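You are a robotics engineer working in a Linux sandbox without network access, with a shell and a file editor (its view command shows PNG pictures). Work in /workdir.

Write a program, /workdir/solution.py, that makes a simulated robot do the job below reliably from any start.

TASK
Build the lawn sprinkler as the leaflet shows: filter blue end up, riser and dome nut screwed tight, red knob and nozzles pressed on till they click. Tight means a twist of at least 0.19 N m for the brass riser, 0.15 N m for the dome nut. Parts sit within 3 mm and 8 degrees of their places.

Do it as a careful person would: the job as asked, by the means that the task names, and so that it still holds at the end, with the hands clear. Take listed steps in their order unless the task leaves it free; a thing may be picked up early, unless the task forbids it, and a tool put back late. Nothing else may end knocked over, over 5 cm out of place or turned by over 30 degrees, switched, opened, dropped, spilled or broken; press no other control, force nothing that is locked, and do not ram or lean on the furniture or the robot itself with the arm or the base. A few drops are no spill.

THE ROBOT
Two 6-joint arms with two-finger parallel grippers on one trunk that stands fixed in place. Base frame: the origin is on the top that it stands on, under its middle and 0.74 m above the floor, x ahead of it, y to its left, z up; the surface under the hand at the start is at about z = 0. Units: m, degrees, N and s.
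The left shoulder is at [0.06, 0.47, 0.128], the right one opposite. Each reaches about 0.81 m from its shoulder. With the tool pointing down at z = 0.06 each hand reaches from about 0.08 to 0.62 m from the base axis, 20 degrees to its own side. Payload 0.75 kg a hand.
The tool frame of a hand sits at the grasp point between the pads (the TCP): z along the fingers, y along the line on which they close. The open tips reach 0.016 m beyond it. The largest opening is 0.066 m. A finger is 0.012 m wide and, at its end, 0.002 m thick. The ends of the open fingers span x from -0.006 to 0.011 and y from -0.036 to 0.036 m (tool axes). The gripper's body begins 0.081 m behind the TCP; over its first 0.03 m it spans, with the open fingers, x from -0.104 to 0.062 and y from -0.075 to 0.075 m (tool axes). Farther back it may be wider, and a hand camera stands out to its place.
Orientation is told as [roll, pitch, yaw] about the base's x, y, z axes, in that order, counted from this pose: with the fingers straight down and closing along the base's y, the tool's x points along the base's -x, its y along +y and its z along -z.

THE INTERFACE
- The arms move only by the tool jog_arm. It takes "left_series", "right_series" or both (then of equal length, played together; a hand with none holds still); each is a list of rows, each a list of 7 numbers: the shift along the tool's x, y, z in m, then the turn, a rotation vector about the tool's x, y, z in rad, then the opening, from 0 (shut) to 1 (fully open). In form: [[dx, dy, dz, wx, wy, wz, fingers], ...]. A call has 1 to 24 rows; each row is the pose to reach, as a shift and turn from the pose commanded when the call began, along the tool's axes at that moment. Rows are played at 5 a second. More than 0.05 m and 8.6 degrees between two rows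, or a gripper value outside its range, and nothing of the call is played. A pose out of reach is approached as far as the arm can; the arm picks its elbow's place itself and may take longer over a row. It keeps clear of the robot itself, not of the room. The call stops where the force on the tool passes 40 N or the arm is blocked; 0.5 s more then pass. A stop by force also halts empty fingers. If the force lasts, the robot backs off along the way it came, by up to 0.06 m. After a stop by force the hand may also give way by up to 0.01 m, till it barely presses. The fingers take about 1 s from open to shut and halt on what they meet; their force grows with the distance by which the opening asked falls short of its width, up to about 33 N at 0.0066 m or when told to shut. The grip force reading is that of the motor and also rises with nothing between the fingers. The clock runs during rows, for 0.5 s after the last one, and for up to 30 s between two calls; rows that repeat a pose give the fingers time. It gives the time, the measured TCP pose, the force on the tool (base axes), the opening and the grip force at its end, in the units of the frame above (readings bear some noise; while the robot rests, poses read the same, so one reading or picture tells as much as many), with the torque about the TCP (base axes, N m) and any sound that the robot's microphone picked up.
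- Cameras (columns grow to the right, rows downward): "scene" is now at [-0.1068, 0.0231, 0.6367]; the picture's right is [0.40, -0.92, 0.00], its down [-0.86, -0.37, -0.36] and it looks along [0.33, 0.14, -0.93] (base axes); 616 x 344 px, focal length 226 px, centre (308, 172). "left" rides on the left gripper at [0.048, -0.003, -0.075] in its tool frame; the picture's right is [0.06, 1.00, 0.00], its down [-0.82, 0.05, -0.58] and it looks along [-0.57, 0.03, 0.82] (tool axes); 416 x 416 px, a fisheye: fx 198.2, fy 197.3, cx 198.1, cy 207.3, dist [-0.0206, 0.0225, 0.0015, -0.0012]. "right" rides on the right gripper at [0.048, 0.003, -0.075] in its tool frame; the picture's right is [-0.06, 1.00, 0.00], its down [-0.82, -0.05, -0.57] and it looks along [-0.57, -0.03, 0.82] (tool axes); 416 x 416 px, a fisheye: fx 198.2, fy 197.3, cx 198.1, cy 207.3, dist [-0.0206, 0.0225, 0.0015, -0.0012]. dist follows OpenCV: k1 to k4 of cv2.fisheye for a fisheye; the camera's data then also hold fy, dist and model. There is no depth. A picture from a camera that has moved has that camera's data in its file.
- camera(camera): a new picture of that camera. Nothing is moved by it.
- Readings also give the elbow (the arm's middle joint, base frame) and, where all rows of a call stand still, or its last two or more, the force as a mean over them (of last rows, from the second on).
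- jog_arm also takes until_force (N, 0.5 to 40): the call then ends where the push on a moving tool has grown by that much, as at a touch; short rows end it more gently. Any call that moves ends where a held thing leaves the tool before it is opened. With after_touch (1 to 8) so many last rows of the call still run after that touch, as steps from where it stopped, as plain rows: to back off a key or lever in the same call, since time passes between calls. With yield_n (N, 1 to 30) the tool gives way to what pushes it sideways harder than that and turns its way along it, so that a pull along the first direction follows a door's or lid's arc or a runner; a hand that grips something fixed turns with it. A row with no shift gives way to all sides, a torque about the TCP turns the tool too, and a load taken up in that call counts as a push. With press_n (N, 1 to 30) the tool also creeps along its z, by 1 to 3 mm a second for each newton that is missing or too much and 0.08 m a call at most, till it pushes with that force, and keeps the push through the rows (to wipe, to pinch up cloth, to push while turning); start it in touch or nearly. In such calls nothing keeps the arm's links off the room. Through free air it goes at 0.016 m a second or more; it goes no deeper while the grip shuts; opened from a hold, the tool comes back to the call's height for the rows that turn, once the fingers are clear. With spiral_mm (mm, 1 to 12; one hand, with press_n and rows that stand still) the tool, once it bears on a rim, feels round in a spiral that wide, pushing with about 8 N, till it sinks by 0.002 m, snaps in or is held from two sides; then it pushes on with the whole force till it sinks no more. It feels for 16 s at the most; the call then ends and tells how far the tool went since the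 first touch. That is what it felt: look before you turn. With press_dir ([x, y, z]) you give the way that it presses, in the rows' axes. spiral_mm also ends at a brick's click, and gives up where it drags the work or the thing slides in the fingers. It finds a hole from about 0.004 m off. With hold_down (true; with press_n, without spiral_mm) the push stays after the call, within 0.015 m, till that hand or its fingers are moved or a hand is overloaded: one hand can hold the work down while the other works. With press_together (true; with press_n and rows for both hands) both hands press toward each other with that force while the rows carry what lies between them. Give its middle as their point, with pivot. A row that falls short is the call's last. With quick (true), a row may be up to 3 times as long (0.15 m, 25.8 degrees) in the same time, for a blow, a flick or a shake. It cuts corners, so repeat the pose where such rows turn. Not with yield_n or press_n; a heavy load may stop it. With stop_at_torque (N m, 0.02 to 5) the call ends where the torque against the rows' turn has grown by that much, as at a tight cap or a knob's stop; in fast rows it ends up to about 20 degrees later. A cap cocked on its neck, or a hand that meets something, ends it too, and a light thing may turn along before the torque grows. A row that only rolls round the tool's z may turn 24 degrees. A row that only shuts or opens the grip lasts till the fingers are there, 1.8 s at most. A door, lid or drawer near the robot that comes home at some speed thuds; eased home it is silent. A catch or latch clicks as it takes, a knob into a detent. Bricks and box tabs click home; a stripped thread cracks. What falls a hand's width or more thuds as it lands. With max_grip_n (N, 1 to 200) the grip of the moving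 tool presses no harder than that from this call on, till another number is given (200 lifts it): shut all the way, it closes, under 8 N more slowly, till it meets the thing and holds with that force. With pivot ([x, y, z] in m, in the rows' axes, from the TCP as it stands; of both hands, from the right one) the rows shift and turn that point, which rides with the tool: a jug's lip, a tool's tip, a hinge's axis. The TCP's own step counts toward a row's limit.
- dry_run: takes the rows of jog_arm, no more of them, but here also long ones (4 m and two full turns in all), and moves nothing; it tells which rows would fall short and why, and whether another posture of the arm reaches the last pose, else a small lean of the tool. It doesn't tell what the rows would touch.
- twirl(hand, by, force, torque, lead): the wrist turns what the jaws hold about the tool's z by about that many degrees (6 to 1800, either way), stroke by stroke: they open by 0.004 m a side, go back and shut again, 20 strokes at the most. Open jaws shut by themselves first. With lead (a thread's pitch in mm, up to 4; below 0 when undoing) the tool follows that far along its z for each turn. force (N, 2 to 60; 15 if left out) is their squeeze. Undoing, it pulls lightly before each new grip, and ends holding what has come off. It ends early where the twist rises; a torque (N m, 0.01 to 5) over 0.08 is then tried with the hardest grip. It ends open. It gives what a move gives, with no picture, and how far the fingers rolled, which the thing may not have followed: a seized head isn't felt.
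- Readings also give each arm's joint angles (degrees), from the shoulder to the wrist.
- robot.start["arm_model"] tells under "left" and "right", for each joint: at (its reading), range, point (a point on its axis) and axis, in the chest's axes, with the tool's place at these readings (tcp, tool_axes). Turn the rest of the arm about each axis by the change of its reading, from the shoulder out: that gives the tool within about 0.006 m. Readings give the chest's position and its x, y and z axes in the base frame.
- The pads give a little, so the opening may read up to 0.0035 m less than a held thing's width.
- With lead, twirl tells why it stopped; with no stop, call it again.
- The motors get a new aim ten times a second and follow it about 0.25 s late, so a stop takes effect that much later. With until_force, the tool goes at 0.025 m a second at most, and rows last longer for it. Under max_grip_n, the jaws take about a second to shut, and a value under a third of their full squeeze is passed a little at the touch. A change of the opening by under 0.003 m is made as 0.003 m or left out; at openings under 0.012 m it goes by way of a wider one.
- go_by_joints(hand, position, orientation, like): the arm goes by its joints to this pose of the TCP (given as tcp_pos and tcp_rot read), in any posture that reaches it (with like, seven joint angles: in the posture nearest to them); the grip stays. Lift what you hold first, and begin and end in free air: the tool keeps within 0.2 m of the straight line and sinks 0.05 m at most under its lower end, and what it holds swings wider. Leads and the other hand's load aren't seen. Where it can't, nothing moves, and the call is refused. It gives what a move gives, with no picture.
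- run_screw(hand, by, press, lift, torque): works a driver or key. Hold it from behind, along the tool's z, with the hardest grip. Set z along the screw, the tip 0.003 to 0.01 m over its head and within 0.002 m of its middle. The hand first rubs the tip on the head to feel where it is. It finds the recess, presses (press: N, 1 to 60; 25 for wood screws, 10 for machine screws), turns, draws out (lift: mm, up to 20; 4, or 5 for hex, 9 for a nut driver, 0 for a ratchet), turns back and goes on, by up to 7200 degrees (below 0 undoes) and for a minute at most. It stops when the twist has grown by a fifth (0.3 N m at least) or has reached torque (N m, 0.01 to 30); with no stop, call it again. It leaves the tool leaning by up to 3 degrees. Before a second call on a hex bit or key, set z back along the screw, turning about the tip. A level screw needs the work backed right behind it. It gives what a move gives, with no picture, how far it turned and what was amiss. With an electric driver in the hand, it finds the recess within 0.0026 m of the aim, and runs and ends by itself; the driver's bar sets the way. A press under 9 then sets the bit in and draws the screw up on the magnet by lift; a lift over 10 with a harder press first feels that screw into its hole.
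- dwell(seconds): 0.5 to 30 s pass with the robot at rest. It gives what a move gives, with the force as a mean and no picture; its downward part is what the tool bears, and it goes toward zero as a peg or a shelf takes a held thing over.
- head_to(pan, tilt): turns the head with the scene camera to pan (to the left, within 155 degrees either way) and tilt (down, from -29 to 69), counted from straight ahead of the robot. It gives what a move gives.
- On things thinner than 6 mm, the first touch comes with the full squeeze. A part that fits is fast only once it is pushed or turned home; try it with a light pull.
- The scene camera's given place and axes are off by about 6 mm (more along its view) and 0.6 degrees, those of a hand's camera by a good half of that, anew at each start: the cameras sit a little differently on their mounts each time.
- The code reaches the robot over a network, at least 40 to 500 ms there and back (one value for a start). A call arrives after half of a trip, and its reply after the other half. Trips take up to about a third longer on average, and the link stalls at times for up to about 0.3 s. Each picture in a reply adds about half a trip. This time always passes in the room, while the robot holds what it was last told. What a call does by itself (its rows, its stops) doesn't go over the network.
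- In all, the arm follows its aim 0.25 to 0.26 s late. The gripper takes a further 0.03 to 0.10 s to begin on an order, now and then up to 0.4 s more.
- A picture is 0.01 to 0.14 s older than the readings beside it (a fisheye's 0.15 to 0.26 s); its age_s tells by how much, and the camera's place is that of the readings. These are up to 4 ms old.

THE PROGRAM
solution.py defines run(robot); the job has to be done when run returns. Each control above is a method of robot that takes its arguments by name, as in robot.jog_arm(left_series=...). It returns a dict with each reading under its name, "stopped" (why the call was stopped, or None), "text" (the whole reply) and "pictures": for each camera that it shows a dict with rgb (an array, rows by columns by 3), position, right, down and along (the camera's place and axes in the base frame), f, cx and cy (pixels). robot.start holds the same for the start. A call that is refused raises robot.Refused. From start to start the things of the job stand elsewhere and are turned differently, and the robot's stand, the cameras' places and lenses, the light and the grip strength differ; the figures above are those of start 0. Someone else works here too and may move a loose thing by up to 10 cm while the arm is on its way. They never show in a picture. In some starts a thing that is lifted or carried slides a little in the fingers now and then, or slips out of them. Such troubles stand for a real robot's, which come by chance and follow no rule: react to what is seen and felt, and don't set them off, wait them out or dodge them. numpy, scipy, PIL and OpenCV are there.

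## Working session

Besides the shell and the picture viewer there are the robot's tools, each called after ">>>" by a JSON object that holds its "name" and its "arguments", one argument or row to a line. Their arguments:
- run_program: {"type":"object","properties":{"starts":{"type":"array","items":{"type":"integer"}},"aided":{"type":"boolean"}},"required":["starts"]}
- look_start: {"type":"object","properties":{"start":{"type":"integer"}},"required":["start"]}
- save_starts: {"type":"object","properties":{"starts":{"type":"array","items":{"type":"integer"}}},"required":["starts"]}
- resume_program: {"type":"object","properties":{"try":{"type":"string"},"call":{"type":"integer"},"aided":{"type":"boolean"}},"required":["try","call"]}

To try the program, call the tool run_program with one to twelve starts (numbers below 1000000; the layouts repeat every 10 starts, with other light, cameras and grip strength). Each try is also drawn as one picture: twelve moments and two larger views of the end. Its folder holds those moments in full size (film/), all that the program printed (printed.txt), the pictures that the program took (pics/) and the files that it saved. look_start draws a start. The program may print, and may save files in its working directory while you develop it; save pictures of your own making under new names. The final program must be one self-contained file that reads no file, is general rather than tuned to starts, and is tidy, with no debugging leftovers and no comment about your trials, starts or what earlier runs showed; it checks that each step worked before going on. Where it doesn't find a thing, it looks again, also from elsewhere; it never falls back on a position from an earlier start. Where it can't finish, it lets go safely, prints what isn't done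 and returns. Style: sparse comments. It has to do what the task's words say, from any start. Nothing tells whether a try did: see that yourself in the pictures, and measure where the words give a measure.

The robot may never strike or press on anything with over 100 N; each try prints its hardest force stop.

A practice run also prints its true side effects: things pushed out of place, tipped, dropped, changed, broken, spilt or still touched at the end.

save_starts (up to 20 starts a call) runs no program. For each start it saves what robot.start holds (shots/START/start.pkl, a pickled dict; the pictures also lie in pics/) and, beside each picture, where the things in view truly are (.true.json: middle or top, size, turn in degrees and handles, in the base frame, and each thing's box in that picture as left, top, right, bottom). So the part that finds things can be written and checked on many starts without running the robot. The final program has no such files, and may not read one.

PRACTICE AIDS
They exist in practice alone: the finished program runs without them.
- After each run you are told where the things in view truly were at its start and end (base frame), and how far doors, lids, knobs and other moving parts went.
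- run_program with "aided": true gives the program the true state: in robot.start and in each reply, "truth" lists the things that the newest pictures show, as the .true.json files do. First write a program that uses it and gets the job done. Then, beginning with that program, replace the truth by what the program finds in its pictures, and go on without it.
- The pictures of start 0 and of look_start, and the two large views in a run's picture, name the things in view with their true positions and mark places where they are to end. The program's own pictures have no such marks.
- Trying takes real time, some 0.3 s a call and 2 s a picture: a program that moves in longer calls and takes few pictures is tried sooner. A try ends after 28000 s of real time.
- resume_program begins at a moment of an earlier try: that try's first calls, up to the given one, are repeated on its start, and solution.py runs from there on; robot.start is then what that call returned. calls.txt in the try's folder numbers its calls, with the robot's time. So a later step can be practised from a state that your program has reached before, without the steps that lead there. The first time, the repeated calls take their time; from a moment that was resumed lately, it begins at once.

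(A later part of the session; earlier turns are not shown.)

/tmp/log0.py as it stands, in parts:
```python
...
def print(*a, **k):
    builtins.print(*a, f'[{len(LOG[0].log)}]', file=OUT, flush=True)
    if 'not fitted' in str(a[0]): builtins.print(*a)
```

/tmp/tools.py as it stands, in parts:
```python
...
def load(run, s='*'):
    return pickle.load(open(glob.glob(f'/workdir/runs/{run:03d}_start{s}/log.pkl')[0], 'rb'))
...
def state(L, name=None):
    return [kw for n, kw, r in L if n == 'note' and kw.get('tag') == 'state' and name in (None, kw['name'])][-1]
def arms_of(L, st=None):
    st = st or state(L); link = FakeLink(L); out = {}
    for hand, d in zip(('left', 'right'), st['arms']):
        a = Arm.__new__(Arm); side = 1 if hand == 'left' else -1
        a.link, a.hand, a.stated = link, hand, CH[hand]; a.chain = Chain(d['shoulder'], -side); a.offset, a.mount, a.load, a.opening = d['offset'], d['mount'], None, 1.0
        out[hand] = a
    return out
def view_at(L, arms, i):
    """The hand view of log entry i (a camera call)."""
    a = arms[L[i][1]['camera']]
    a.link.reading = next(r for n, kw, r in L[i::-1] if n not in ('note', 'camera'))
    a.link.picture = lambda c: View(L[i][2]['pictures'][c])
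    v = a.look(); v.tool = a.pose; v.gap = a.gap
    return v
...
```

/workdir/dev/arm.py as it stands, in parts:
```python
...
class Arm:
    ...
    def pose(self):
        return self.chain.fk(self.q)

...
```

>>> {"name": "run_program", "arguments": {
  "starts": [101,107,110,114],
  "aided": true
}}

```text
start 101: the program ran to its end; ended at 746 s after 356 calls; force stops 0; side effects: none; picture: runs/052_start101/film.png
truly, at the start (base frame, m): sprinkler foot middle [0.347, 0.125, 0.023], turned 134.0 degrees; water filter middle [0.439, -0.097, 0.018], turned 47.0 degrees; nylon bush middle [0.17, -0.082, 0.018], turned 35.0 degrees; nylon bush middle [0.211, -0.054, 0.018], turned 35.0 degrees; sprinkler rotor middle [0.52, 0.339, 0.016], turned 32.0 degrees; brass riser middle [0.547, 0.035, 0.013], turned -88.0 degrees; spray nozzle middle [0.483, 0.183, 0.008], turned 161.0 degrees; spray nozzle middle [0.479, -0.01, 0.008], turned 53.0 degrees; spray nozzle middle [0.596, 0.22, 0.008], turned 158.0 degrees; dome nut middle [0.419, -0.041, 0.012], turned -31.0 degrees; flow knob middle [0.387, -0.13, 0.008], turned -137.0 degrees; leaflet middle [0.223, 0.302, 0.133], turned 58.0 degrees; parts board middle [0.213, -0.052, 0.01], turned 35.0 degrees
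truly, at the end (base frame, m): sprinkler foot middle [0.347, 0.125, 0.023], turned 134.0 degrees; water filter middle [0.439, -0.097, 0.018], turned 47.0 degrees; nylon bush middle [0.17, -0.082, 0.018], turned 35.0 degrees; nylon bush middle [0.211, -0.054, 0.018], turned 35.0 degrees; sprinkler rotor middle [0.52, 0.339, 0.016], turned 32.0 degrees; brass riser middle [0.547, 0.035, 0.013], turned -88.0 degrees; spray nozzle middle [0.483, 0.183, 0.008], turned 161.0 degrees; spray nozzle middle [0.479, -0.01, 0.008], turned 53.0 degrees; spray nozzle middle [0.596, 0.22, 0.008], turned 158.0 degrees; dome nut middle [0.208, -0.25, 0.014], turned -107.0 degrees; flow knob middle [0.387, -0.13, 0.008], turned -137.0 degrees; parts board middle [0.213, -0.052, 0.01], turned 35.0 degrees

start 107: the program ran to its end; ended at 570 s after 228 calls; force stops 0; side effects: none; picture: runs/052_start107/film.png
truly, at the start (base frame, m): sprinkler foot middle [0.302, -0.095, 0.023], turned 24.0 degrees; water filter middle [0.163, -0.352, 0.018], turned 169.0 degrees; nylon bush middle [0.219, -0.385, 0.018], turned 84.0 degrees; nylon bush middle [0.225, -0.335, 0.018], turned 84.0 degrees; sprinkler rotor middle [0.068, 0.188, 0.016], turned 74.0 degrees; brass riser middle [0.076, -0.098, 0.013], turned 77.0 degrees; spray nozzle middle [0.219, 0.138, 0.008], turned -140.0 degrees; spray nozzle middle [0.127, 0.073, 0.008], turned 66.0 degrees; spray nozzle middle [0.203, 0.298, 0.008], turned 24.0 degrees; dome nut middle [0.252, -0.472, 0.012], turned 35.0 degrees; flow knob middle [0.299, -0.384, 0.008], turned 164.0 degrees; parts board middle [0.225, -0.333, 0.01], turned 84.0 degrees
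truly, at the end (base frame, m): sprinkler foot middle [0.21, -0.09, 0.023], turned 26.0 degrees; water filter middle [0.163, -0.352, 0.018], turned 169.0 degrees; nylon bush middle [0.219, -0.385, 0.018], turned 84.0 degrees; nylon bush middle [0.225, -0.335, 0.018], turned 84.0 degrees; sprinkler rotor middle [0.068, 0.188, 0.016], turned 74.0 degrees; brass riser middle [0.076, -0.098, 0.013], turned 77.0 degrees; spray nozzle middle [0.219, 0.138, 0.008], turned -140.0 degrees; spray nozzle middle [0.127, 0.073, 0.008], turned 66.0 degrees; spray nozzle middle [0.203, 0.298, 0.008], turned 24.0 degrees; dome nut middle [0.086, -0.352, 0.014], turned 26.0 degrees; flow knob middle [0.299, -0.384, 0.008], turned 164.0 degrees; parts board middle [0.225, -0.333, 0.01], turned 84.0 degrees; leaflet middle [-0.157, -0.066, 0.133], turned 90.0 degrees

start 110: the program ran to its end; ended at 734 s after 318 calls; force stops 0; side effects: none; picture: runs/052_start110/film.png
truly, at the start (base frame, m): sprinkler foot middle [0.157, 0.073, 0.023], turned -90.0 degrees; water filter middle [0.09, -0.241, 0.018], turned -89.0 degrees; nylon bush middle [0.354, -0.164, 0.018], turned 108.0 degrees; nylon bush middle [0.339, -0.117, 0.018], turned 108.0 degrees; sprinkler rotor middle [0.313, 0.336, 0.016], turned -76.0 degrees; brass riser middle [0.03, -0.11, 0.013], turned -17.0 degrees; spray nozzle middle [0.278, 0.195, 0.008], turned -6.0 degrees; spray nozzle middle [0.196, 0.524, 0.008], turned 153.0 degrees; spray nozzle middle [0.201, 0.211, 0.008], turned 16.0 degrees; dome nut middle [0.346, 0.085, 0.012], turned -105.0 degrees; flow knob middle [0.216, -0.259, 0.008], turned -132.0 degrees; parts board middle [0.338, -0.115, 0.01], turned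 108.0 degrees
truly, at the end (base frame, m): sprinkler foot middle [0.157, 0.073, 0.023], turned -90.0 degrees; water filter middle [0.09, -0.241, 0.018], turned -89.0 degrees; nylon bush middle [0.354, -0.164, 0.018], turned 108.0 degrees; nylon bush middle [0.339, -0.117, 0.018], turned 108.0 degrees; sprinkler rotor middle [0.313, 0.336, 0.016], turned -76.0 degrees; brass riser middle [0.03, -0.11, 0.013], turned -17.0 degrees; spray nozzle middle [0.278, 0.195, 0.008], turned -6.0 degrees; spray nozzle middle [0.196, 0.524, 0.008], turned 153.0 degrees; spray nozzle middle [0.201, 0.211, 0.008], turned 16.0 degrees; dome nut middle [0.326, 0.11, 0.012], turned 164.0 degrees; flow knob middle [0.216, -0.259, 0.008], turned -132.0 degrees; parts board middle [0.338, -0.115, 0.01], turned 108.0 degrees

start 114: the program ran to its end; ended at 634 s after 269 calls; force stops 0; side effects: none; picture: runs/052_start114/film.png
truly, at the start (base frame, m): sprinkler foot middle [0.418, 0.098, 0.023], turned 34.0 degrees; water filter middle [0.279, 0.137, 0.007], turned -26.0 degrees; nylon bush middle [0.22, -0.199, 0.018], turned 35.0 degrees; nylon bush middle [0.261, -0.17, 0.018], turned 35.0 degrees; sprinkler rotor middle [0.5, 0.338, 0.016], turned 36.0 degrees; brass riser middle [0.278, -0.008, 0.013], turned -57.0 degrees; spray nozzle middle [0.43, -0.111, 0.008], turned 7.0 degrees; spray nozzle middle [0.658, 0.294, 0.008], turned -145.0 degrees; dome nut middle [0.176, -0.021, 0.012], turned 37.0 degrees; flow knob middle [0.191, 0.107, 0.008], turned -102.0 degrees; parts board middle [0.263, -0.169, 0.01], turned 35.0 degrees
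truly, at the end (base frame, m): sprinkler foot middle [0.418, 0.098, 0.023], turned 34.0 degrees; water filter middle [0.279, 0.137, 0.007], turned -26.0 degrees; nylon bush middle [0.22, -0.199, 0.018], turned 35.0 degrees; nylon bush middle [0.261, -0.17, 0.018], turned 35.0 degrees; sprinkler rotor middle [0.5, 0.338, 0.016], turned 36.0 degrees; brass riser middle [0.278, -0.008, 0.013], turned -57.0 degrees; spray nozzle middle [0.43, -0.111, 0.008], turned 7.0 degrees; spray nozzle middle [0.658, 0.294, 0.008], turned -145.0 degrees; dome nut middle [0.097, -0.186, 0.014], turned -124.0 degrees; flow knob middle [0.191, 0.107, 0.008], turned -102.0 degrees; parts board middle [0.263, -0.169, 0.01], turned 35.0 degrees
```

```bash
cd /workdir/dev; export PYTHONPATH=$PYTHONPATH:.; for s in 101 107 110 114; do echo "== $s"; tail -n +1 ../runs/052_start$s/debug.txt | sed 's/^left.*take dome/take dome/' | cut -c1-200; done; python3 - <<'E'
from tools import *
L = load(51, 101)
for i, (n, kw, r) in enumerate(L):
    if n == 'note' and kw.get('tag') == 'inhand' and kw['kind'] == 'bush': print(i, np.round(kw['quality'], 2), kw['count'], end='; ')
E
```

```text
== 101
take dome nut r 45 2.5; found 0 true tilt 84 off [-2.  1.  0.] yaw -131.0 -163; AttributeError("'NoneType' object has no attribute 'pose'") [357]
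take dome nut r -45 1.6; found 0 true tilt 0 off [-1. -0. -1.] yaw 5.0 100; round 1 [421]
take dome nut r -45 2.1; found 1 true tilt 90 off [-4.  4.  2.] yaw 42.0 -26; round 2 [469]
take dome nut r 90 0.5; Trouble('the dome nut is not where it was') [474]
take dome nut r -45 1.7; found 0 true tilt 90 off [-4. -1.  2.] yaw -74.0 -17; AttributeError("'NoneType' object has no attribute 'pose'") [536]
take dome nut r 90 0.4; found 0 true tilt 90 off [-4.  1.  4.] yaw -107.0 66; AttributeError("'NoneType' object has no attribute 'pose'") [599]
== 107
take dome nut r -45 2.0; found 1 true tilt 84 off [-4. -0.  1.] yaw -116.0 -40; round 0 [273]
take dome nut r 70 0.8; found 1 true tilt 90 off [-2. -4.  1.] yaw 26.0 84; round 1 [324]
Trouble('no grip on the dome nut was found') [324]
ValueError('min() iterable argument is empty') [337]
ValueError('min() iterable argument is empty') [350]
Trouble('no grip on the dome nut was found') [363]
== 110
take dome nut l 45 2.5; found 0 true tilt 84 off [ 2. -5.  1.] yaw 155.0 115; AttributeError("'NoneType' object has no attribute 'pose'") [273]
take dome nut l 45 1.8; Trouble('the dome nut is not in the fingers') [305]
take dome nut l 45 1.9; found 0 true tilt 90 off [6. 1. 1.] yaw -178.0 161; AttributeError("'NoneType' object has no attribute 'pose'") [368]
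take dome nut l -45 1.6; found 0 true tilt 90 off [ 4. -3. -1.] yaw -166.0 15; AttributeError("'NoneType' object has no attribute 'pose'") [429]
take dome nut l -45 1.9; Trouble('the dome nut is not where it was') [453]
take dome nut l -45 1.9; found 0 true tilt 153 off [ 6. -1.  7.] yaw 164.0 22; AttributeError("'NoneType' object has no attribute 'pose'") [534]
== 114
take dome nut r 45 2.5; found 0 true tilt 84 off [-0. -1.  1.] yaw -51.0 14; AttributeError("'NoneType' object has no attribute 'pose'") [283]
take dome nut r -45 1.9; Trouble('the dome nut is not where it was') [305]
take dome nut r -45 1.9; found 0 true tilt 0 off [ 1.  1. -1.] yaw 18.0 4; round 2 [366]
take dome nut r 45 2.1; found 1 true tilt 90 off [-3.  3.  2.] yaw -124.0 -55; round 3 [415]
take dome nut r 70 1.6; Trouble('the dome nut is not where it was') [426]
take dome nut r 70 1.2; Trouble('the dome nut is not where it was') [450]
848 [0.54 0.53] 104; 1096 [0.5  0.47] 92; 1147 [0.25 0.24] 125; 1166 [0.63 0.62] 104; 1228 [0.36 0.3 ] 119; 
```

```bash
cd /workdir/dev; export PYTHONPATH=$PYTHONPATH:.; grep -n "^def lying" -A5 parts.py; grep -n "^class Stance" -A32 parts.py sight.py | cut -d- -f3- | cut -c1-130; grep -n "^def likeness" -A14 sight.py; cat > nutset.py <<'E'
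from tools import *
import collections
out = []; tilts = collections.Counter()
for d in sorted(glob.glob('/workdir/runs/03[5-9]_start*') + glob.glob('/workdir/runs/04[0-6]_start*') + glob.glob('/workdir/runs/05[12]_start*')):
    try: L = pickle.load(open(d + '/log.pkl', 'rb')); st = state(L); arms = arms_of(L, st)
    except Exception: continue
    for i, (n, kw, r) in enumerate(L):
        if n != 'camera' or kw['camera'] == 'scene' or not r.get('truth'): continue
        T = r['truth'] if isinstance(r['truth'], list) else r['truth']['things']
        t = next((t for t in T if 'nut' in t['name']), None)
        if not t or t['centre'][2] > 0.017: continue
        nxt = next((x for x in L[i + 1:i + 3] if x[0] == 'note'), (0, {}))[1]
        tag = 'view' if nxt.get('tag') == 'nutview' else nxt.get('tag') if nxt.get('kind') == 'dome nut' else None
        if tag not in ('view', 'spot', 'refresh', 'pregrasp'): continue
        v = view_at(L, arms, i)
        if np.linalg.norm(v.pose[:3, 3] - t['centre']) > 0.35: continue
        tilts[t['tilt']] += 1
        out.append(dict(dir=d[-12:], i=i, tag=tag, truth=t, pic=r['pictures'][kw['camera']], pose=v.pose, tool=v.tool, gap=v.gap, mount=arms[kw['camera']].mount, foot=st['things'][0]['pose']))
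    del L
pickle.dump(out, open('nuts.pkl', 'wb')); print(len(out), sorted(tilts.items()))
E
python3 nutset.py
```

```text
38:def lying(radius, middle, droop=0.0):
39-    return frame(radius * MM * Z, turn(Y, 90 + droop)) @ frame(-middle * MM * Z)
40-
41-
42-PITCHES = (0, 5, 10, 17, 25, 35, 40, 45, 55, 70, 90, 110, 130, 140)
43-
parts.py:5:class Stance:
    """A way of resting on the table, with points that show the thing and points beside it."""

    def __init__(self, solids, colours, pose, period, cell):
        self.pose, self.period, self.cell = pose, period, cell * MM
        extent = max(np.linalg.norm(apply(pose @ s.T, s.centre)[:2]) + s.reach for s in solids) + 0.015
        pitch = self.cell / 3
        line = np.arange(-extent, extent, pitch)
        grid = np.stack(np.meshgrid(line, line, [0.0]), -1).reshape(-1, 3)
        depth, colour, _ = cast([(solids, shifted(pose, -10 * Z))], unit(grid - 10 * Z))
        solid = np.isfinite(depth).reshape(len(line), -1)
        grid[:, 2] = np.where(solid.ravel(), 10 - depth, 0)
        grid[:, 2] = np.maximum(grid[:, 2] - 0.003, 0.7 * grid[:, 2])
        self.marks = []
        for c in (c for c in colours if c in colour):
            own = (colour == c).reshape(solid.shape)
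            core = cv2.distanceTransform(own.astype(np.uint8), cv2.DIST_L2, 3).ravel() * pitch
            inner = grid[core > min(0.002, 0.6 * core.max())]
            away = cv2.distanceTransform((~own).astype(np.uint8), cv2.DIST_L2, 3).ravel() * pitch
            outer = grid[(away > 1.3 * self.cell) & (away < 2.6 * self.cell)] * [1, 1, 0] + 0.7 * inner[:, 2].mean() * Z
            self.marks.append((c, scatter(inner, 36), scatter(outer, 36)))
        inner = self.marks[0][1]
        self.core = inner[np.argsort(np.linalg.norm(inner[:, :2], axis=1))[:4]]


def scatter(points, count):
    chosen, far = [0], np.full(len(points), np.inf)
    while len(chosen) < min(count, len(points)):
        far = np.minimum(far, np.linalg.norm(points[:, :2] - points[chosen[-1], :2], axis=1))
        chosen.append(far.argmax())
    return points[chosen]


29:def likeness(views, marks, spots, ground=None):
30-    total = 0
31-    for k, (colour, inner, outer) in enumerate(marks):
32-        inside, share = tint(views, spread_out(inner, spots, ground), colour)
33-        outside = tint(views, spread_out(outer, spots, ground), colour)[0]
34-        total = total + (inside - outside) * ramp(share, 0.15, 0.8) * (0.25 if k else 1)
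35-    return total / (0.75 + 0.25 * len(marks))
36-
37-
38-def climb(score, spot, steps, rounds=4):
39-    moves = np.array(np.meshgrid(*[(0, -1, 1) if s else (0,) for s in steps])).reshape(3, -1).T * steps
40-    for _ in range(rounds):
41-        values = score(spot + moves)
42-        spot, moves = spot + moves[values.argmax()], moves * 0.62
43-    return values.max(), spot
429 [(0, 293), (84, 42), (90, 85), (153, 9)]
```

```bash
cd /workdir/dev; ls; wc -l core.py kin.py parts.py sight.py arm.py room.py gauge.py scout.py hands.py job.py main.py; cat mk.sh final.sh; cat parts.py
```

```text
arm.py
arm0.py
bak10
base0.py
core.py
corpus.py
dbg.sh
e.py
e1.py
e10.py
e11.py
e12.py
e13.py
e14.py
e15.py
e2.py
e3.py
e4.py
e5.py
e6.py
e7.py
e8.py
e9.py
ed.py
final.sh
final_v2.txt
gauge.py
hands.py
hands_old.py
head.py
inh.py
inhand.pkl
inhlib.py
inhset.py
job.py
job_old.py
jumps.py
kin.py
lagv.py
layouts.pkl
lint.py
log0.py
main.py
mc.py
mc2.py
mc3.py
mc4.py
mc5.py
mk.sh
moved.py
moved2.py
notes.py
notes2.py
nuts.pkl
nutset.py
nz.py
ov.py
parts.py
pics.py
plan.py
pv.py
r1.py
r2.py
r3.py
regress.py
replay.py
resume.py
room.py
scout.py
sight.py
slips.py
span.py
state.py
sum.sh
t1.py
t2.py
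tools.py
tr.py
trace.py
why.py
   353 core.py
    81 kin.py
   204 parts.py
   162 sight.py
   225 arm.py
   196 room.py
   120 gauge.py
   186 scout.py
   320 hands.py
   396 job.py
    27 main.py
  2270 total
#!/bin/bash
cd /workdir/dev; cat core.py kin.py parts.py sight.py arm.py room.py gauge.py scout.py hands.py job.py "$@" log0.py > ../solution.py; cd ..; python3 -c "import solution"; date
#!/bin/bash
cd /workdir/dev
cat head.py core.py kin.py parts.py sight.py arm.py room.py gauge.py scout.py hands.py job.py main.py \
 | grep -v -E '^\s*(debug\(|show\(|snapshot\(|self\.link\.robot\.note\()' | sed 's/^def main(robot):/def run(robot):/' > ../solution.py
cd ..; python3 -c "import solution"; wc solution.py; date


# ---------------------------------------------------------------- the things

class Stance:
    """A way of resting on the table, with points that show the thing and points beside it."""

    def __init__(self, solids, colours, pose, period, cell):
        self.pose, self.period, self.cell = pose, period, cell * MM
        extent = max(np.linalg.norm(apply(pose @ s.T, s.centre)[:2]) + s.reach for s in solids) + 0.015
        pitch = self.cell / 3
        line = np.arange(-extent, extent, pitch)
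        grid = np.stack(np.meshgrid(line, line, [0.0]), -1).reshape(-1, 3)
        depth, colour, _ = cast([(solids, shifted(pose, -10 * Z))], unit(grid - 10 * Z))
        solid = np.isfinite(depth).reshape(len(line), -1)
        grid[:, 2] = np.where(solid.ravel(), 10 - depth, 0)
        grid[:, 2] = np.maximum(grid[:, 2] - 0.003, 0.7 * grid[:, 2])
        self.marks = []
        for c in (c for c in colours if c in colour):
            own = (colour == c).reshape(solid.shape)
            core = cv2.distanceTransform(own.astype(np.uint8), cv2.DIST_L2, 3).ravel() * pitch
            inner = grid[core > min(0.002, 0.6 * core.max())]
            away = cv2.distanceTransform((~own).astype(np.uint8), cv2.DIST_L2, 3).ravel() * pitch
            outer = grid[(away > 1.3 * self.cell) & (away < 2.6 * self.cell)] * [1, 1, 0] + 0.7 * inner[:, 2].mean() * Z
            self.marks.append((c, scatter(inner, 36), scatter(outer, 36)))
        inner = self.marks[0][1]
        self.core = inner[np.argsort(np.linalg.norm(inner[:, :2], axis=1))[:4]]


def scatter(points, count):
    chosen, far = [0], np.full(len(points), np.inf)
    while len(chosen) < min(count, len(points)):
        far = np.minimum(far, np.linalg.norm(points[:, :2] - points[chosen[-1], :2], axis=1))
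        chosen.append(far.argmax())
    return points[chosen]


def lying(radius, middle, droop=0.0):
    return frame(radius * MM * Z, turn(Y, 90 + droop)) @ frame(-middle * MM * Z)


PITCHES = (0, 5, 10, 17, 25, 35, 40, 45, 55, 70, 90, 110, 130, 140)


class Hold:
    """A way of pinching a thing: how far up its axis, how wide it is there, how far the hand may lean from it."""

    def __init__(self, height, width, lean, azimuths=range(0, 360, 10), centred=False, least=0, risk=0.0):
        self.height, self.width, self.azimuths = height * MM, width * MM, np.array(azimuths, float)
        self.pitches = np.array([s * p for p in PITCHES if least <= p <= lean for s in ((1, -1) if p else (1,))], float)
        self.pinch, self.risk = np.array([0 if centred else 2.7, 0, 13]) * MM, risk

    def tool(self, pitch, azimuth):
        """The tool's pose in the thing's frame."""
        R, a = grip_axes(azimuth, pitch), np.radians(pitch)
        height = np.maximum(self.height, (1.5 + 3 * np.cos(a) + 5.3 * np.abs(np.sin(a))) * MM * (np.abs(pitch) < 60))
        return frame(height[..., None] * Z - R @ self.pinch, R)

    def level(self, pitch):
        """The same, on the side that is up when the thing lies."""
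        return self.tool(pitch, 180.0 * (pitch < 0))


class EndHold(Hold):
    """Pinching a lying thing from end to end; the sign of the pitch tells which way round."""

    def __init__(self, length):
        super().__init__(length / 2, length, 0, risk=1.5)
        self.pitches = np.array([1.0, -1.0])

    def tool(self, pitch, azimuth):
        R = about('z', azimuth) @ about('x', 90 * pitch) @ about('y', 90)
        return frame(self.height * Z - R @ self.pinch, R)

    def level(self, pitch):
        return self.tool(pitch, 0.0)


class BarbHold(Hold):
    """Pinching the rotor by the collar of a barb."""

    def __init__(self, barb):
        super().__init__(21, 15.8, 55)
        self.barb = barb * MM

    def tool(self, pitch, azimuth):
        return shifted(super().tool(pitch, azimuth), self.barb)


class Kind:
    """A sort of thing. Its frame has z along its axis, from the lower end; sizes are in mm.

    `bulk` lists cylinders (x, y, z, radius, half height) that fill it. It is fitted in the first of its `holds` and
    moved about in the others. `slip` is how far it may be seen to shift in the fingers: across, along and in degrees.
    `guises` are the ways that it may look after a fall, `flips` the turns that hardly change its outline.
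    `details` are solids too small to be seen but in the fingers."""

    def __init__(self, name, solids, colours, rests, bulk, holds=(None,), squeeze=200, cell=3.0, faint=0.45,
                 slip=(4, 4, 10), proper=None, flips=(), details=()):
        self.name, self.solids, self.colours, self.rests, self.cell = name, solids, colours, rests, cell
        self.bulk, self.final, self.holds, self.squeeze = np.array(bulk, float) * MM, holds[0], holds[1:], squeeze
        self.faint, self.slip, self.proper, self.guises, self.flips = faint, slip, proper or self, [self], flips
        self.close_up = [*solids, *details]
        self.stops = [np.eye(4)] + [pose for pose, _ in rests if abs(pose[2, 2]) < 0.5]
        self.middle = Z * ((self.bulk[:, 2] + self.bulk[:, 4]).max() / 2)

    @cached_property
    def stances(self):
        return [Stance(self.solids, self.colours, pose, period, self.cell) for pose, period in self.rests]


def prism(radius, z0, z1, sides):
    return [radius * heading(360 * (k + 0.5) / sides) + z * Z for k in range(sides) for z in (z0, z1)]


def box(xs, ys, zs):
    return [(x, y, z) for x in xs for y in ys for z in zs]


UPRIGHT = (np.eye(4), 0)
STEM = np.array([62.3, 0, 0])
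BARBS = [68 * heading(a) for a in (0, 120, 240)]

FOOT = Kind('foot', [
    Lathe([(0, 0, GREEN), (85, 0, GREEN), (85, 6.2, GREEN), (21, 24, GREEN), (21, 34, GREEN), (10.6, 34, GREEN),
           (10.6, 45.5, BRASS), (7.05, 45.5, DARK), (7.05, 20, DARK), (0, 20, DARK)]),
    Lathe([(10, 15, GREEN), (10, 95.6, ORANGE), (12.8, 95.6, ORANGE), (12.8, 104, ORANGE), (7.8, 104, ORANGE),
           (7.8, 127, ORANGE), (0, 127, ORANGE)], (0, 0, 16.8), X),
    Lathe([(11, 10, GREEN), (11, 34.4, GREEN), (2.9, 34.4, GREEN), (2.9, 39, BRASS), (2.9, 44, BRASS),
           (0, 44, BRASS)], STEM)],
    (GREEN, ORANGE), [(np.eye(4), 360)],
    [(0, 0, 3, 85, 3), (0, 0, 30, 21, 4), (0, 0, 40, 11, 6), (62, 0, 28, 11, 6.5), (62, 0, 39, 3, 5)]
    + [(x, 0, 17, 10.5, 10) for x in (28, 42, 76, 88)] + [(x, 0, 17, 13, 13) for x in (101, 116)],
    [Hold(41, 21, 45)], cell=7)
KNOB = Kind('red knob', [Lathe([(0, 0, RED), (15, 0, RED), (15, 14.5, RED), (13.6, 16, RED), (0, 16, RED)])],
            (RED,), [UPRIGHT, (lying(15, 8), 360)], [(0, 0, 8, 15, 8)],
            [Hold(7.5, 30, 25), Hold(7.5, 30, 140), EndHold(16)], cell=4)
FILTER = Kind('filter', [Lathe([(0, 0, GREY), (5, 0, GREY), (6.2, 3, GREY), (6.2, 24, BLUE), (6.4, 24, BLUE),
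                                (6.4, 36, BLUE), (0, 36, BLUE)])],
              (BLUE, GREY), [UPRIGHT, (lying(6.4, 30), 360)], [(0, 0, z, 6.4, 4.5) for z in (4.5, 13.5, 22.5, 31.5)],
              [Hold(31.5, 13, 25), Hold(30.5, 13, 140), EndHold(36)], squeeze=14, slip=(3, 2, 2))
RISER = Kind('riser', [
    Block(prism(18.25, 0, 25.8, 6), BRASS),
    Lathe([(15.7, 25, BRASS), (15.7, 28.7, BRASS), (8.4, 34.7, BRASS), (8.4, 58, BRASS), (12.8, 58, BRASS),
           (12.8, 59.8, BRASS), (4.63, 59.8, BRASS), (4.63, 104, BRASS), (3.7, 104, BRASS), (3.7, 112, BRASS),
           (2.7, 113, BRASS), (0, 113, BRASS)])],
    (BRASS,), [(lying(14.1, 45, 6), 360), (np.eye(4), 60)],
    [(0, 0, 7, 17, 7), (0, 0, 22, 17, 8), (0, 0, 37, 8.5, 7), (0, 0, 51, 8.5, 7), (0, 0, 59, 12, 2)]
    + [(0, 0, z, 4.3, 5) for z in (67, 77, 87, 97, 108)],
    [Hold(22.5, 32, 0, range(30, 360, 60), True), Hold(18, 36, 140, range(0, 360, 30)),
     Hold(44, 17, 90, range(0, 360, 30), least=70, risk=1.5)], cell=4)
BUSH = Kind('bush', [Lathe([(5.2, 0, WHITE), (12, 0, TABLE), (12, 8, WHITE), (5.2, 8, TABLE), (5.2, 0, TABLE)])],
            (WHITE,), [(frame(14 * MM * Z), 0), UPRIGHT], [(0, 0, 4, 12, 4)],
            [Hold(4.8, 24, 20), Hold(4.8, 24, 140)], faint=0.12, slip=(3, 2, 3))
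ROTOR = Kind('rotor', [Lathe([(0, 0, BRASS), (16, 0, BRASS), (16, 28, BRASS), (4.6, 28, DARK), (4.6, 1, DARK),
                              (0, 1, DARK)])]
             + [Lathe([(3.55, 10, BRASS), (3.55, 64, BRASS)], (0, 0, 5.8), b) for b in BARBS]
             + [Lathe([(0, 5, BRASS), (3.6, 5, BRASS), (3.6, 20, BRASS), (7.9, 20, BRASS), (7.9, 23.8, BRASS),
                       (3.05, 23.8, BRASS), (3.05, 31.6, BRASS), (0, 31.6, BRASS)], b) for b in BARBS],
             (BRASS,), [(np.eye(4), 120)],
             [(0, 0, 14, 16, 14)] + [(*(f * b[:2]), z, r, h) for b in BARBS for f, z, r, h in (
                 (0.35, 6, 6, 3.5), (0.55, 6, 6, 3.5), (0.75, 6, 6, 3.5), (1, 13, 8, 11), (1, 28, 3, 4))],
             [Hold(19, 32, 25), Hold(19, 32, 55)], cell=4)
HUB = Hold(19, 32, 0, centred=True)
DOME = [(13.8, 11, BRASS), (13, 15.1, BRASS), (10.6, 18.7, BRASS), (6.9, 21.4, BRASS), (2.4, 22.8, BRASS),
        (0, 23, BRASS)]
# The nut's wall mirrors the table while it stands, so its outline is no guide then.
NUT = Kind('dome nut', [Lathe(DOME), Lathe([(0, 0, BRASS), (13.8, 0, BRASS), DOME[0]], traced=False)],
           (BRASS,), [UPRIGHT], [(0, 0, 7, 14.2, 7), (0, 0, 18, 11, 5)],
           [Hold(6.5, 28.4, 0, centred=True), Hold(6.5, 28.4, 55)], cell=4, slip=(1, 3, 1))
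# Toppled, it lies past level. A quarter turn leaves it aslant, and from there it drops onto its base.
ASLANT = turn(Y, 34) @ Z
NUT.guises.append(Kind(
    'dome nut', [Lathe([(0, 0, DARK), (3.6, 0, BRASS), (14, 0, BRASS), (14, 11, BRASS)] + DOME[1:],
                       13.6 * Z - 7 * ASLANT, ASLANT)],
    (BRASS,), [(lying(15.7, 13.6), 360)], [(0, 0, 14, 15, 14)], [NUT.final, Hold(13.6, 28.4, 140, (0, 180))], cell=4,
    slip=(2, 2, 3), proper=NUT))
NOZZLE = Kind('nozzle', [Lathe([(0, 0, ORANGE), (7.9, 0, ORANGE), (7.9, 15, ORANGE), (4.8, 21, ORANGE),
                                (0, 21, ORANGE)])],
              (ORANGE,), [(lying(8, 10), 360), UPRIGHT], [(0, 0, 5, 8, 5), (0, 0, 15.5, 8, 5.5)],
              [Hold(8.5, 16, 25), Hold(8.5, 16, 140), EndHold(21)], flips=[frame(21 * MM * Z, turn(X, 180))],
              details=[Lathe([(1.2, 21.02, DARK), (0, 21.02, DARK)])])
POSTS = [np.array([x, 0, 14]) for x in (2, 51.5)]
BOARD = Kind('board', [Block(box((-75, 75), (-22, 22), (0, 6)), WOOD), Block(box((-75, -31), (-22, 22), (0, 20)), WOOD)]
             + [Lathe([(5.5, 0, TABLE), (11.7, 0, TABLE), (11.7, 7.7, WHITE), (5.5, 7.7, WHITE)], p) for p in POSTS],
             (WOOD, WHITE), [(np.eye(4), 360)],
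             [(x, y, 3, 13, 3) for x in range(-20, 70, 21) for y in (-11, 11)]
             + [(x, y, 10, 13, 10) for x in (-64, -42) for y in (-11, 11)] + [(p[0], 0, 10, 9, 7) for p in POSTS],
             cell=4, faint=0.35, flips=[frame(R=turn(Z, 180))])

# The leaflet leans on a stand that faces its own x; the ellipses are its green drawings.
EASEL = np.array([[0.098, 0.0], [-0.058, 0.268], [-0.098, 0.0]])
EASEL_HALF = 0.211
DRAWINGS = np.array([[-159, 222, 38, 19], [-72, 201, 28, 13], [45, 200, 40, 13], [144, 201, 22, 11],
                     [-57, 114, 20, 9], [-159, 27, 18, 9], [-34, 31, 28, 13], [114, 50, 30, 33]]) * MM


def fingers(gap):
    h = gap / MM / 2
    blades = [[(x, s * (h + y), 16) for x in (-1.6, 8.2) for y in (0.2, 1.8)]
              + [(x, s * (h + y), -14) for x in (-12, 14.4) for y in (3.1, 15)] for s in (1, -1)]
    roots = [[(x, s * (h + y), -13.9) for x in (-12, 14.4) for y in (3.1, 15)]
             + [(x, s * (h + y), -55) for x in (-27, 28) for y in (5, 32)] for s in (1, -1)]
    return [Block(b, DARK) for b in blades] + [Block(b, DARK, False) for b in roots]
```

```bash
cd /workdir/dev; cat scout.py
```

```text
# ---------------------------------------------------------------- knowing where things are

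TABLE_MIDDLE = np.array([0.25, 0, 0])


class Scout:
    def __init__(self, link, room):
        self.link, self.room, self.leaflet_score = link, room, 0.25

    def panorama(self, pans=(80, -80, 0)):
        views = []
        for pan in pans:
            self.link.call('head_to', pan=pan, tilt=66)
            views.append(self.link.picture('scene'))
        return views

    def overview(self, arm):
        """Pictures of the table from high up."""
        views = []
        for waist, wrist, roll in ((-20, 95, 0), (25, 80, 0), (70, 80, 0), (70, 100, 100)):
            self.room.go(arm, np.array([waist, -5, 75, 0, wrist, roll], float))
            views.append(arm.look())
        return views

    def peer(self, point, before=None, steepness=0.85):
        """A close, slanting picture of a point, from another side than the picture `before`."""
        for lean, far in ((0.7, 0.21), (1.2, 0.33)):
            for arm in sorted(self.room.arms, key=lambda a: np.linalg.norm(a.chain.shoulder - point)):
                self.room.hand_over(arm)
                Q = self.room.viewpoints(arm, point, (0.17, far), lean, 0.07)
                if len(Q):
                    eyes = (arm.chain.fk(Q) @ arm.mount)[:, :3, 3]
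                    sight, slant = point + np.linspace(0.3, 1, 8)[:, None, None] * (eyes - point), unit(eyes - point)
                    merit = (20 * np.minimum(self.room.distance(sight).min(0), 0.02)
                             - 2 * np.abs(slant[:, 2] - steepness) - np.abs(Q - arm.q).max(1) / 600)
                    if before:
                        merit += np.minimum(np.linalg.norm(slant - unit(before.pose[:3, 3] - point), axis=1), 0.7)
                    arm.opening = 0.0 if arm.load else 1.0
                    self.room.go(arm, Q[merit.argmax()])
                    return arm.look()
        raise Trouble('no view of the place')

    def singling_out(self, things, view):
        """The picture with the other things marked: they may hide these or look like them."""
        view = copy(view)
        view.free, view.clutter = view.free.copy(), list(view.clutter)
        for other in self.room.things:
            if other not in things:
                view.clutter.append((other.kind.solids, inv(view.pose) @ other.pose))
                if other.kind is FOOT or other.kind.colours[0] == things[0].kind.colours[0]:
                    view.hide(other.kind.solids, other.pose, GREEN if things[0].handled else None)
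        return view

    def spot(self, thing, views, centre, radius):
        """The thing as close pictures show it near a point, or None."""
        views, best, chosen = [self.singling_out([thing], view) for view in views], 0, None
        ground = self.room.ground if thing.handled else None
        for kind in thing.kind.proper.guises if thing.handled else [thing.kind]:
            guesses = scan(views, kind, centre, radius, count=2, ground=ground)[:4]
            guesses += [(score, pose @ flip) for score, pose in guesses for flip in kind.flips]
            if kind is FOOT:
                guesses += [(score, frame(pose[:3, 3], thing.pose[:3, :3])) for score, pose in guesses]
            for score, pose in guesses:
                under, slope = apply(pose, kind.middle) * [1, 1, 0], self.room.slope(thing, pose)
                if ground:
                    pose = frame(under + ground(under) * Z, slope) @ shifted(pose, -under)
                found = fit(views, kind.solids, pose, (5, 5, 0.5, 0.01, 0.01, 15), slope, kind.middle)
                self.link.robot.note(tag='spot', kind=kind.name, score=score, quality=found.quality, count=found.count, pose=found.pose)
                merit = score * found.quality ** 2
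                if score > kind.faint and found.quality > 0.5 and found.count > 12 and merit > best:
                    best, chosen = merit, Thing(kind, found.pose)
        return chosen

    def refresh(self, thing, view):
        """Measures a thing that should be where it was. Tells whether it is."""
        kind, view = thing.kind, self.singling_out([thing], view)
        for reaches in ((4, 3, 2, 2), (12, 8, 5, 3, 2, 2)):
            found = fit([view], kind.solids, thing.pose, (6, 6, 0.5, 0.01, 0.01, 12),
                        self.room.slope(thing, thing.pose), kind.middle, reaches)
            shown = showing(view, kind.solids, found.pose, kind.colours[0])
            self.link.robot.note(tag='refresh', kind=kind.name, shown=shown, quality=found.quality, count=found.count, pose=found.pose, was=thing.pose)
            if found.quality > 0.7 - 0.025 * len(reaches) and shown > 0.35:
                self.room.move(thing, found.pose)
                return True
        return False

    def leads(self, thing, views):
        views = [self.singling_out([thing], view) for view in views]
        found = [f for view in views for f in scan([view], thing.kind, TABLE_MIDDLE, 0.68, self.reachable)]
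        return [apply(pose, thing.kind.middle) for _, pose in sorted(found, key=lambda f: -f[0])]

    def reachable(self, points):
        reach = np.min([np.linalg.norm((points - arm.chain.shoulder)[:, :2], axis=1) for arm in self.room.arms], 0)
        return (reach > 0.11) & (reach < 0.74) & (points[:, 0] > -0.2)

    def search(self, thing, leads, tries):
        """Looks closely at one lead after another."""
        seen = []
        for point in leads:
            if len(seen) < tries and all(np.linalg.norm(point - p) > 0.06 for p in seen):
                seen.append(point)
                with suppress(Trouble):
                    view = self.peer(point)
                    found = self.spot(thing, [view], point, 0.04) or self.spot(thing, [view], point, 0.14)
                    found = found and self.spot(thing, [view, self.peer(found.middle, view)], found.middle, 0.04)
                    if found:
                        thing.kind = found.kind
                        self.room.move(thing, found.pose)
                        return True
        return False

    def locate(self, thing):
        """Finds a thing: where it was last, then wherever wider pictures suggest, then all over the table."""
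        if thing.base:
            self.search(thing.base, [thing.base.middle], 1)
        near = None if thing.pose is None else thing.middle * [1, 1, 0] + 0.012 * Z
        if near is not None and self.search(thing, [near], 1):
            return
        for arm in self.room.arms:
            self.room.park(arm)
        views = self.panorama()
        if self.search(thing, self.leads(thing, views), 3):
            return
        for arm in self.room.arms:
            views = self.overview(arm)
            self.room.park(arm)
            if self.search(thing, self.leads(thing, views), 3):
                return
        grid = np.array([(x, y, 0.01) for x in np.arange(0, 0.7, 0.16) for y in np.arange(-0.48, 0.5, 0.16)])
        grid, near = grid[self.reachable(grid)], TABLE_MIDDLE if near is None else near
        if not self.search(thing, sorted(grid, key=lambda p: np.linalg.norm(p - near)), 30):
            raise Trouble(f'the {thing.kind.name} was not found')

    def note_leaflet(self, views, foot):
        for view in views:
            view = copy(view)
            view.free = view.free.copy()
            view.hide(FOOT.solids, foot.pose)
            score, pose = find_leaflet(view)
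            if score > self.leaflet_score:
                self.leaflet_score, self.room.leaflet = score, pose

    def survey(self):
        """Finds the foot and the leaflet, calibrates both arms and finds all the parts."""
        room = self.room
        for arm in room.arms:
            arm.sync()
        views = [self.link.picture('scene')] + self.panorama((60, -60))
        foot = Thing(FOOT, self.rough_foot(views))
        room.things = [foot]
        self.note_leaflet(views, foot)
        for arm in room.arms:
            room.go(arm, np.array([arm.q[0], -10, 68, 0, 105, arm.q[5]]))
            room.park(arm)
        views = self.panorama()
        foot.pose = self.rough_foot(views)
        self.note_leaflet(views, foot)
        feet = []
        for arm in room.arms:
            self.note_leaflet(self.overview(arm), foot)
            room.park(arm)
        for arm in room.arms:
            gauge = Gauge(arm, foot)
            feet.append(gauge.run(room))
            debug(arm.hand, gauge.x[:6], foot.pose[:2, 3] / MM, round(bearing(foot.pose[:3, 0]), 1))
            room.park(arm)
        foot.pose = reconcile(room.arms, feet)
        self.leaflet_score = min(self.leaflet_score, 0.3)
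        for arm in room.arms:
            views += self.overview(arm)
            room.park(arm)
        self.note_leaflet(views[-8:], foot)
        for kind in (ROTOR, RISER, KNOB, NUT, NOZZLE, NOZZLE, NOZZLE, FILTER, BOARD):
            thing = Thing(kind, None)
            if not self.search(thing, self.leads(thing, views), 4):
                self.locate(thing)
            room.things.append(thing)
        room.things += [Thing(BUSH, thing.pose @ frame(post * MM), thing) for post in POSTS]

    def rough_foot(self, views):
        found = [f for view in views for f in scan([view], FOOT, TABLE_MIDDLE, 0.5, count=2)]
        if not found:
            raise Trouble('the foot was not found')
        return max(found, key=lambda f: f[0])[1]
```

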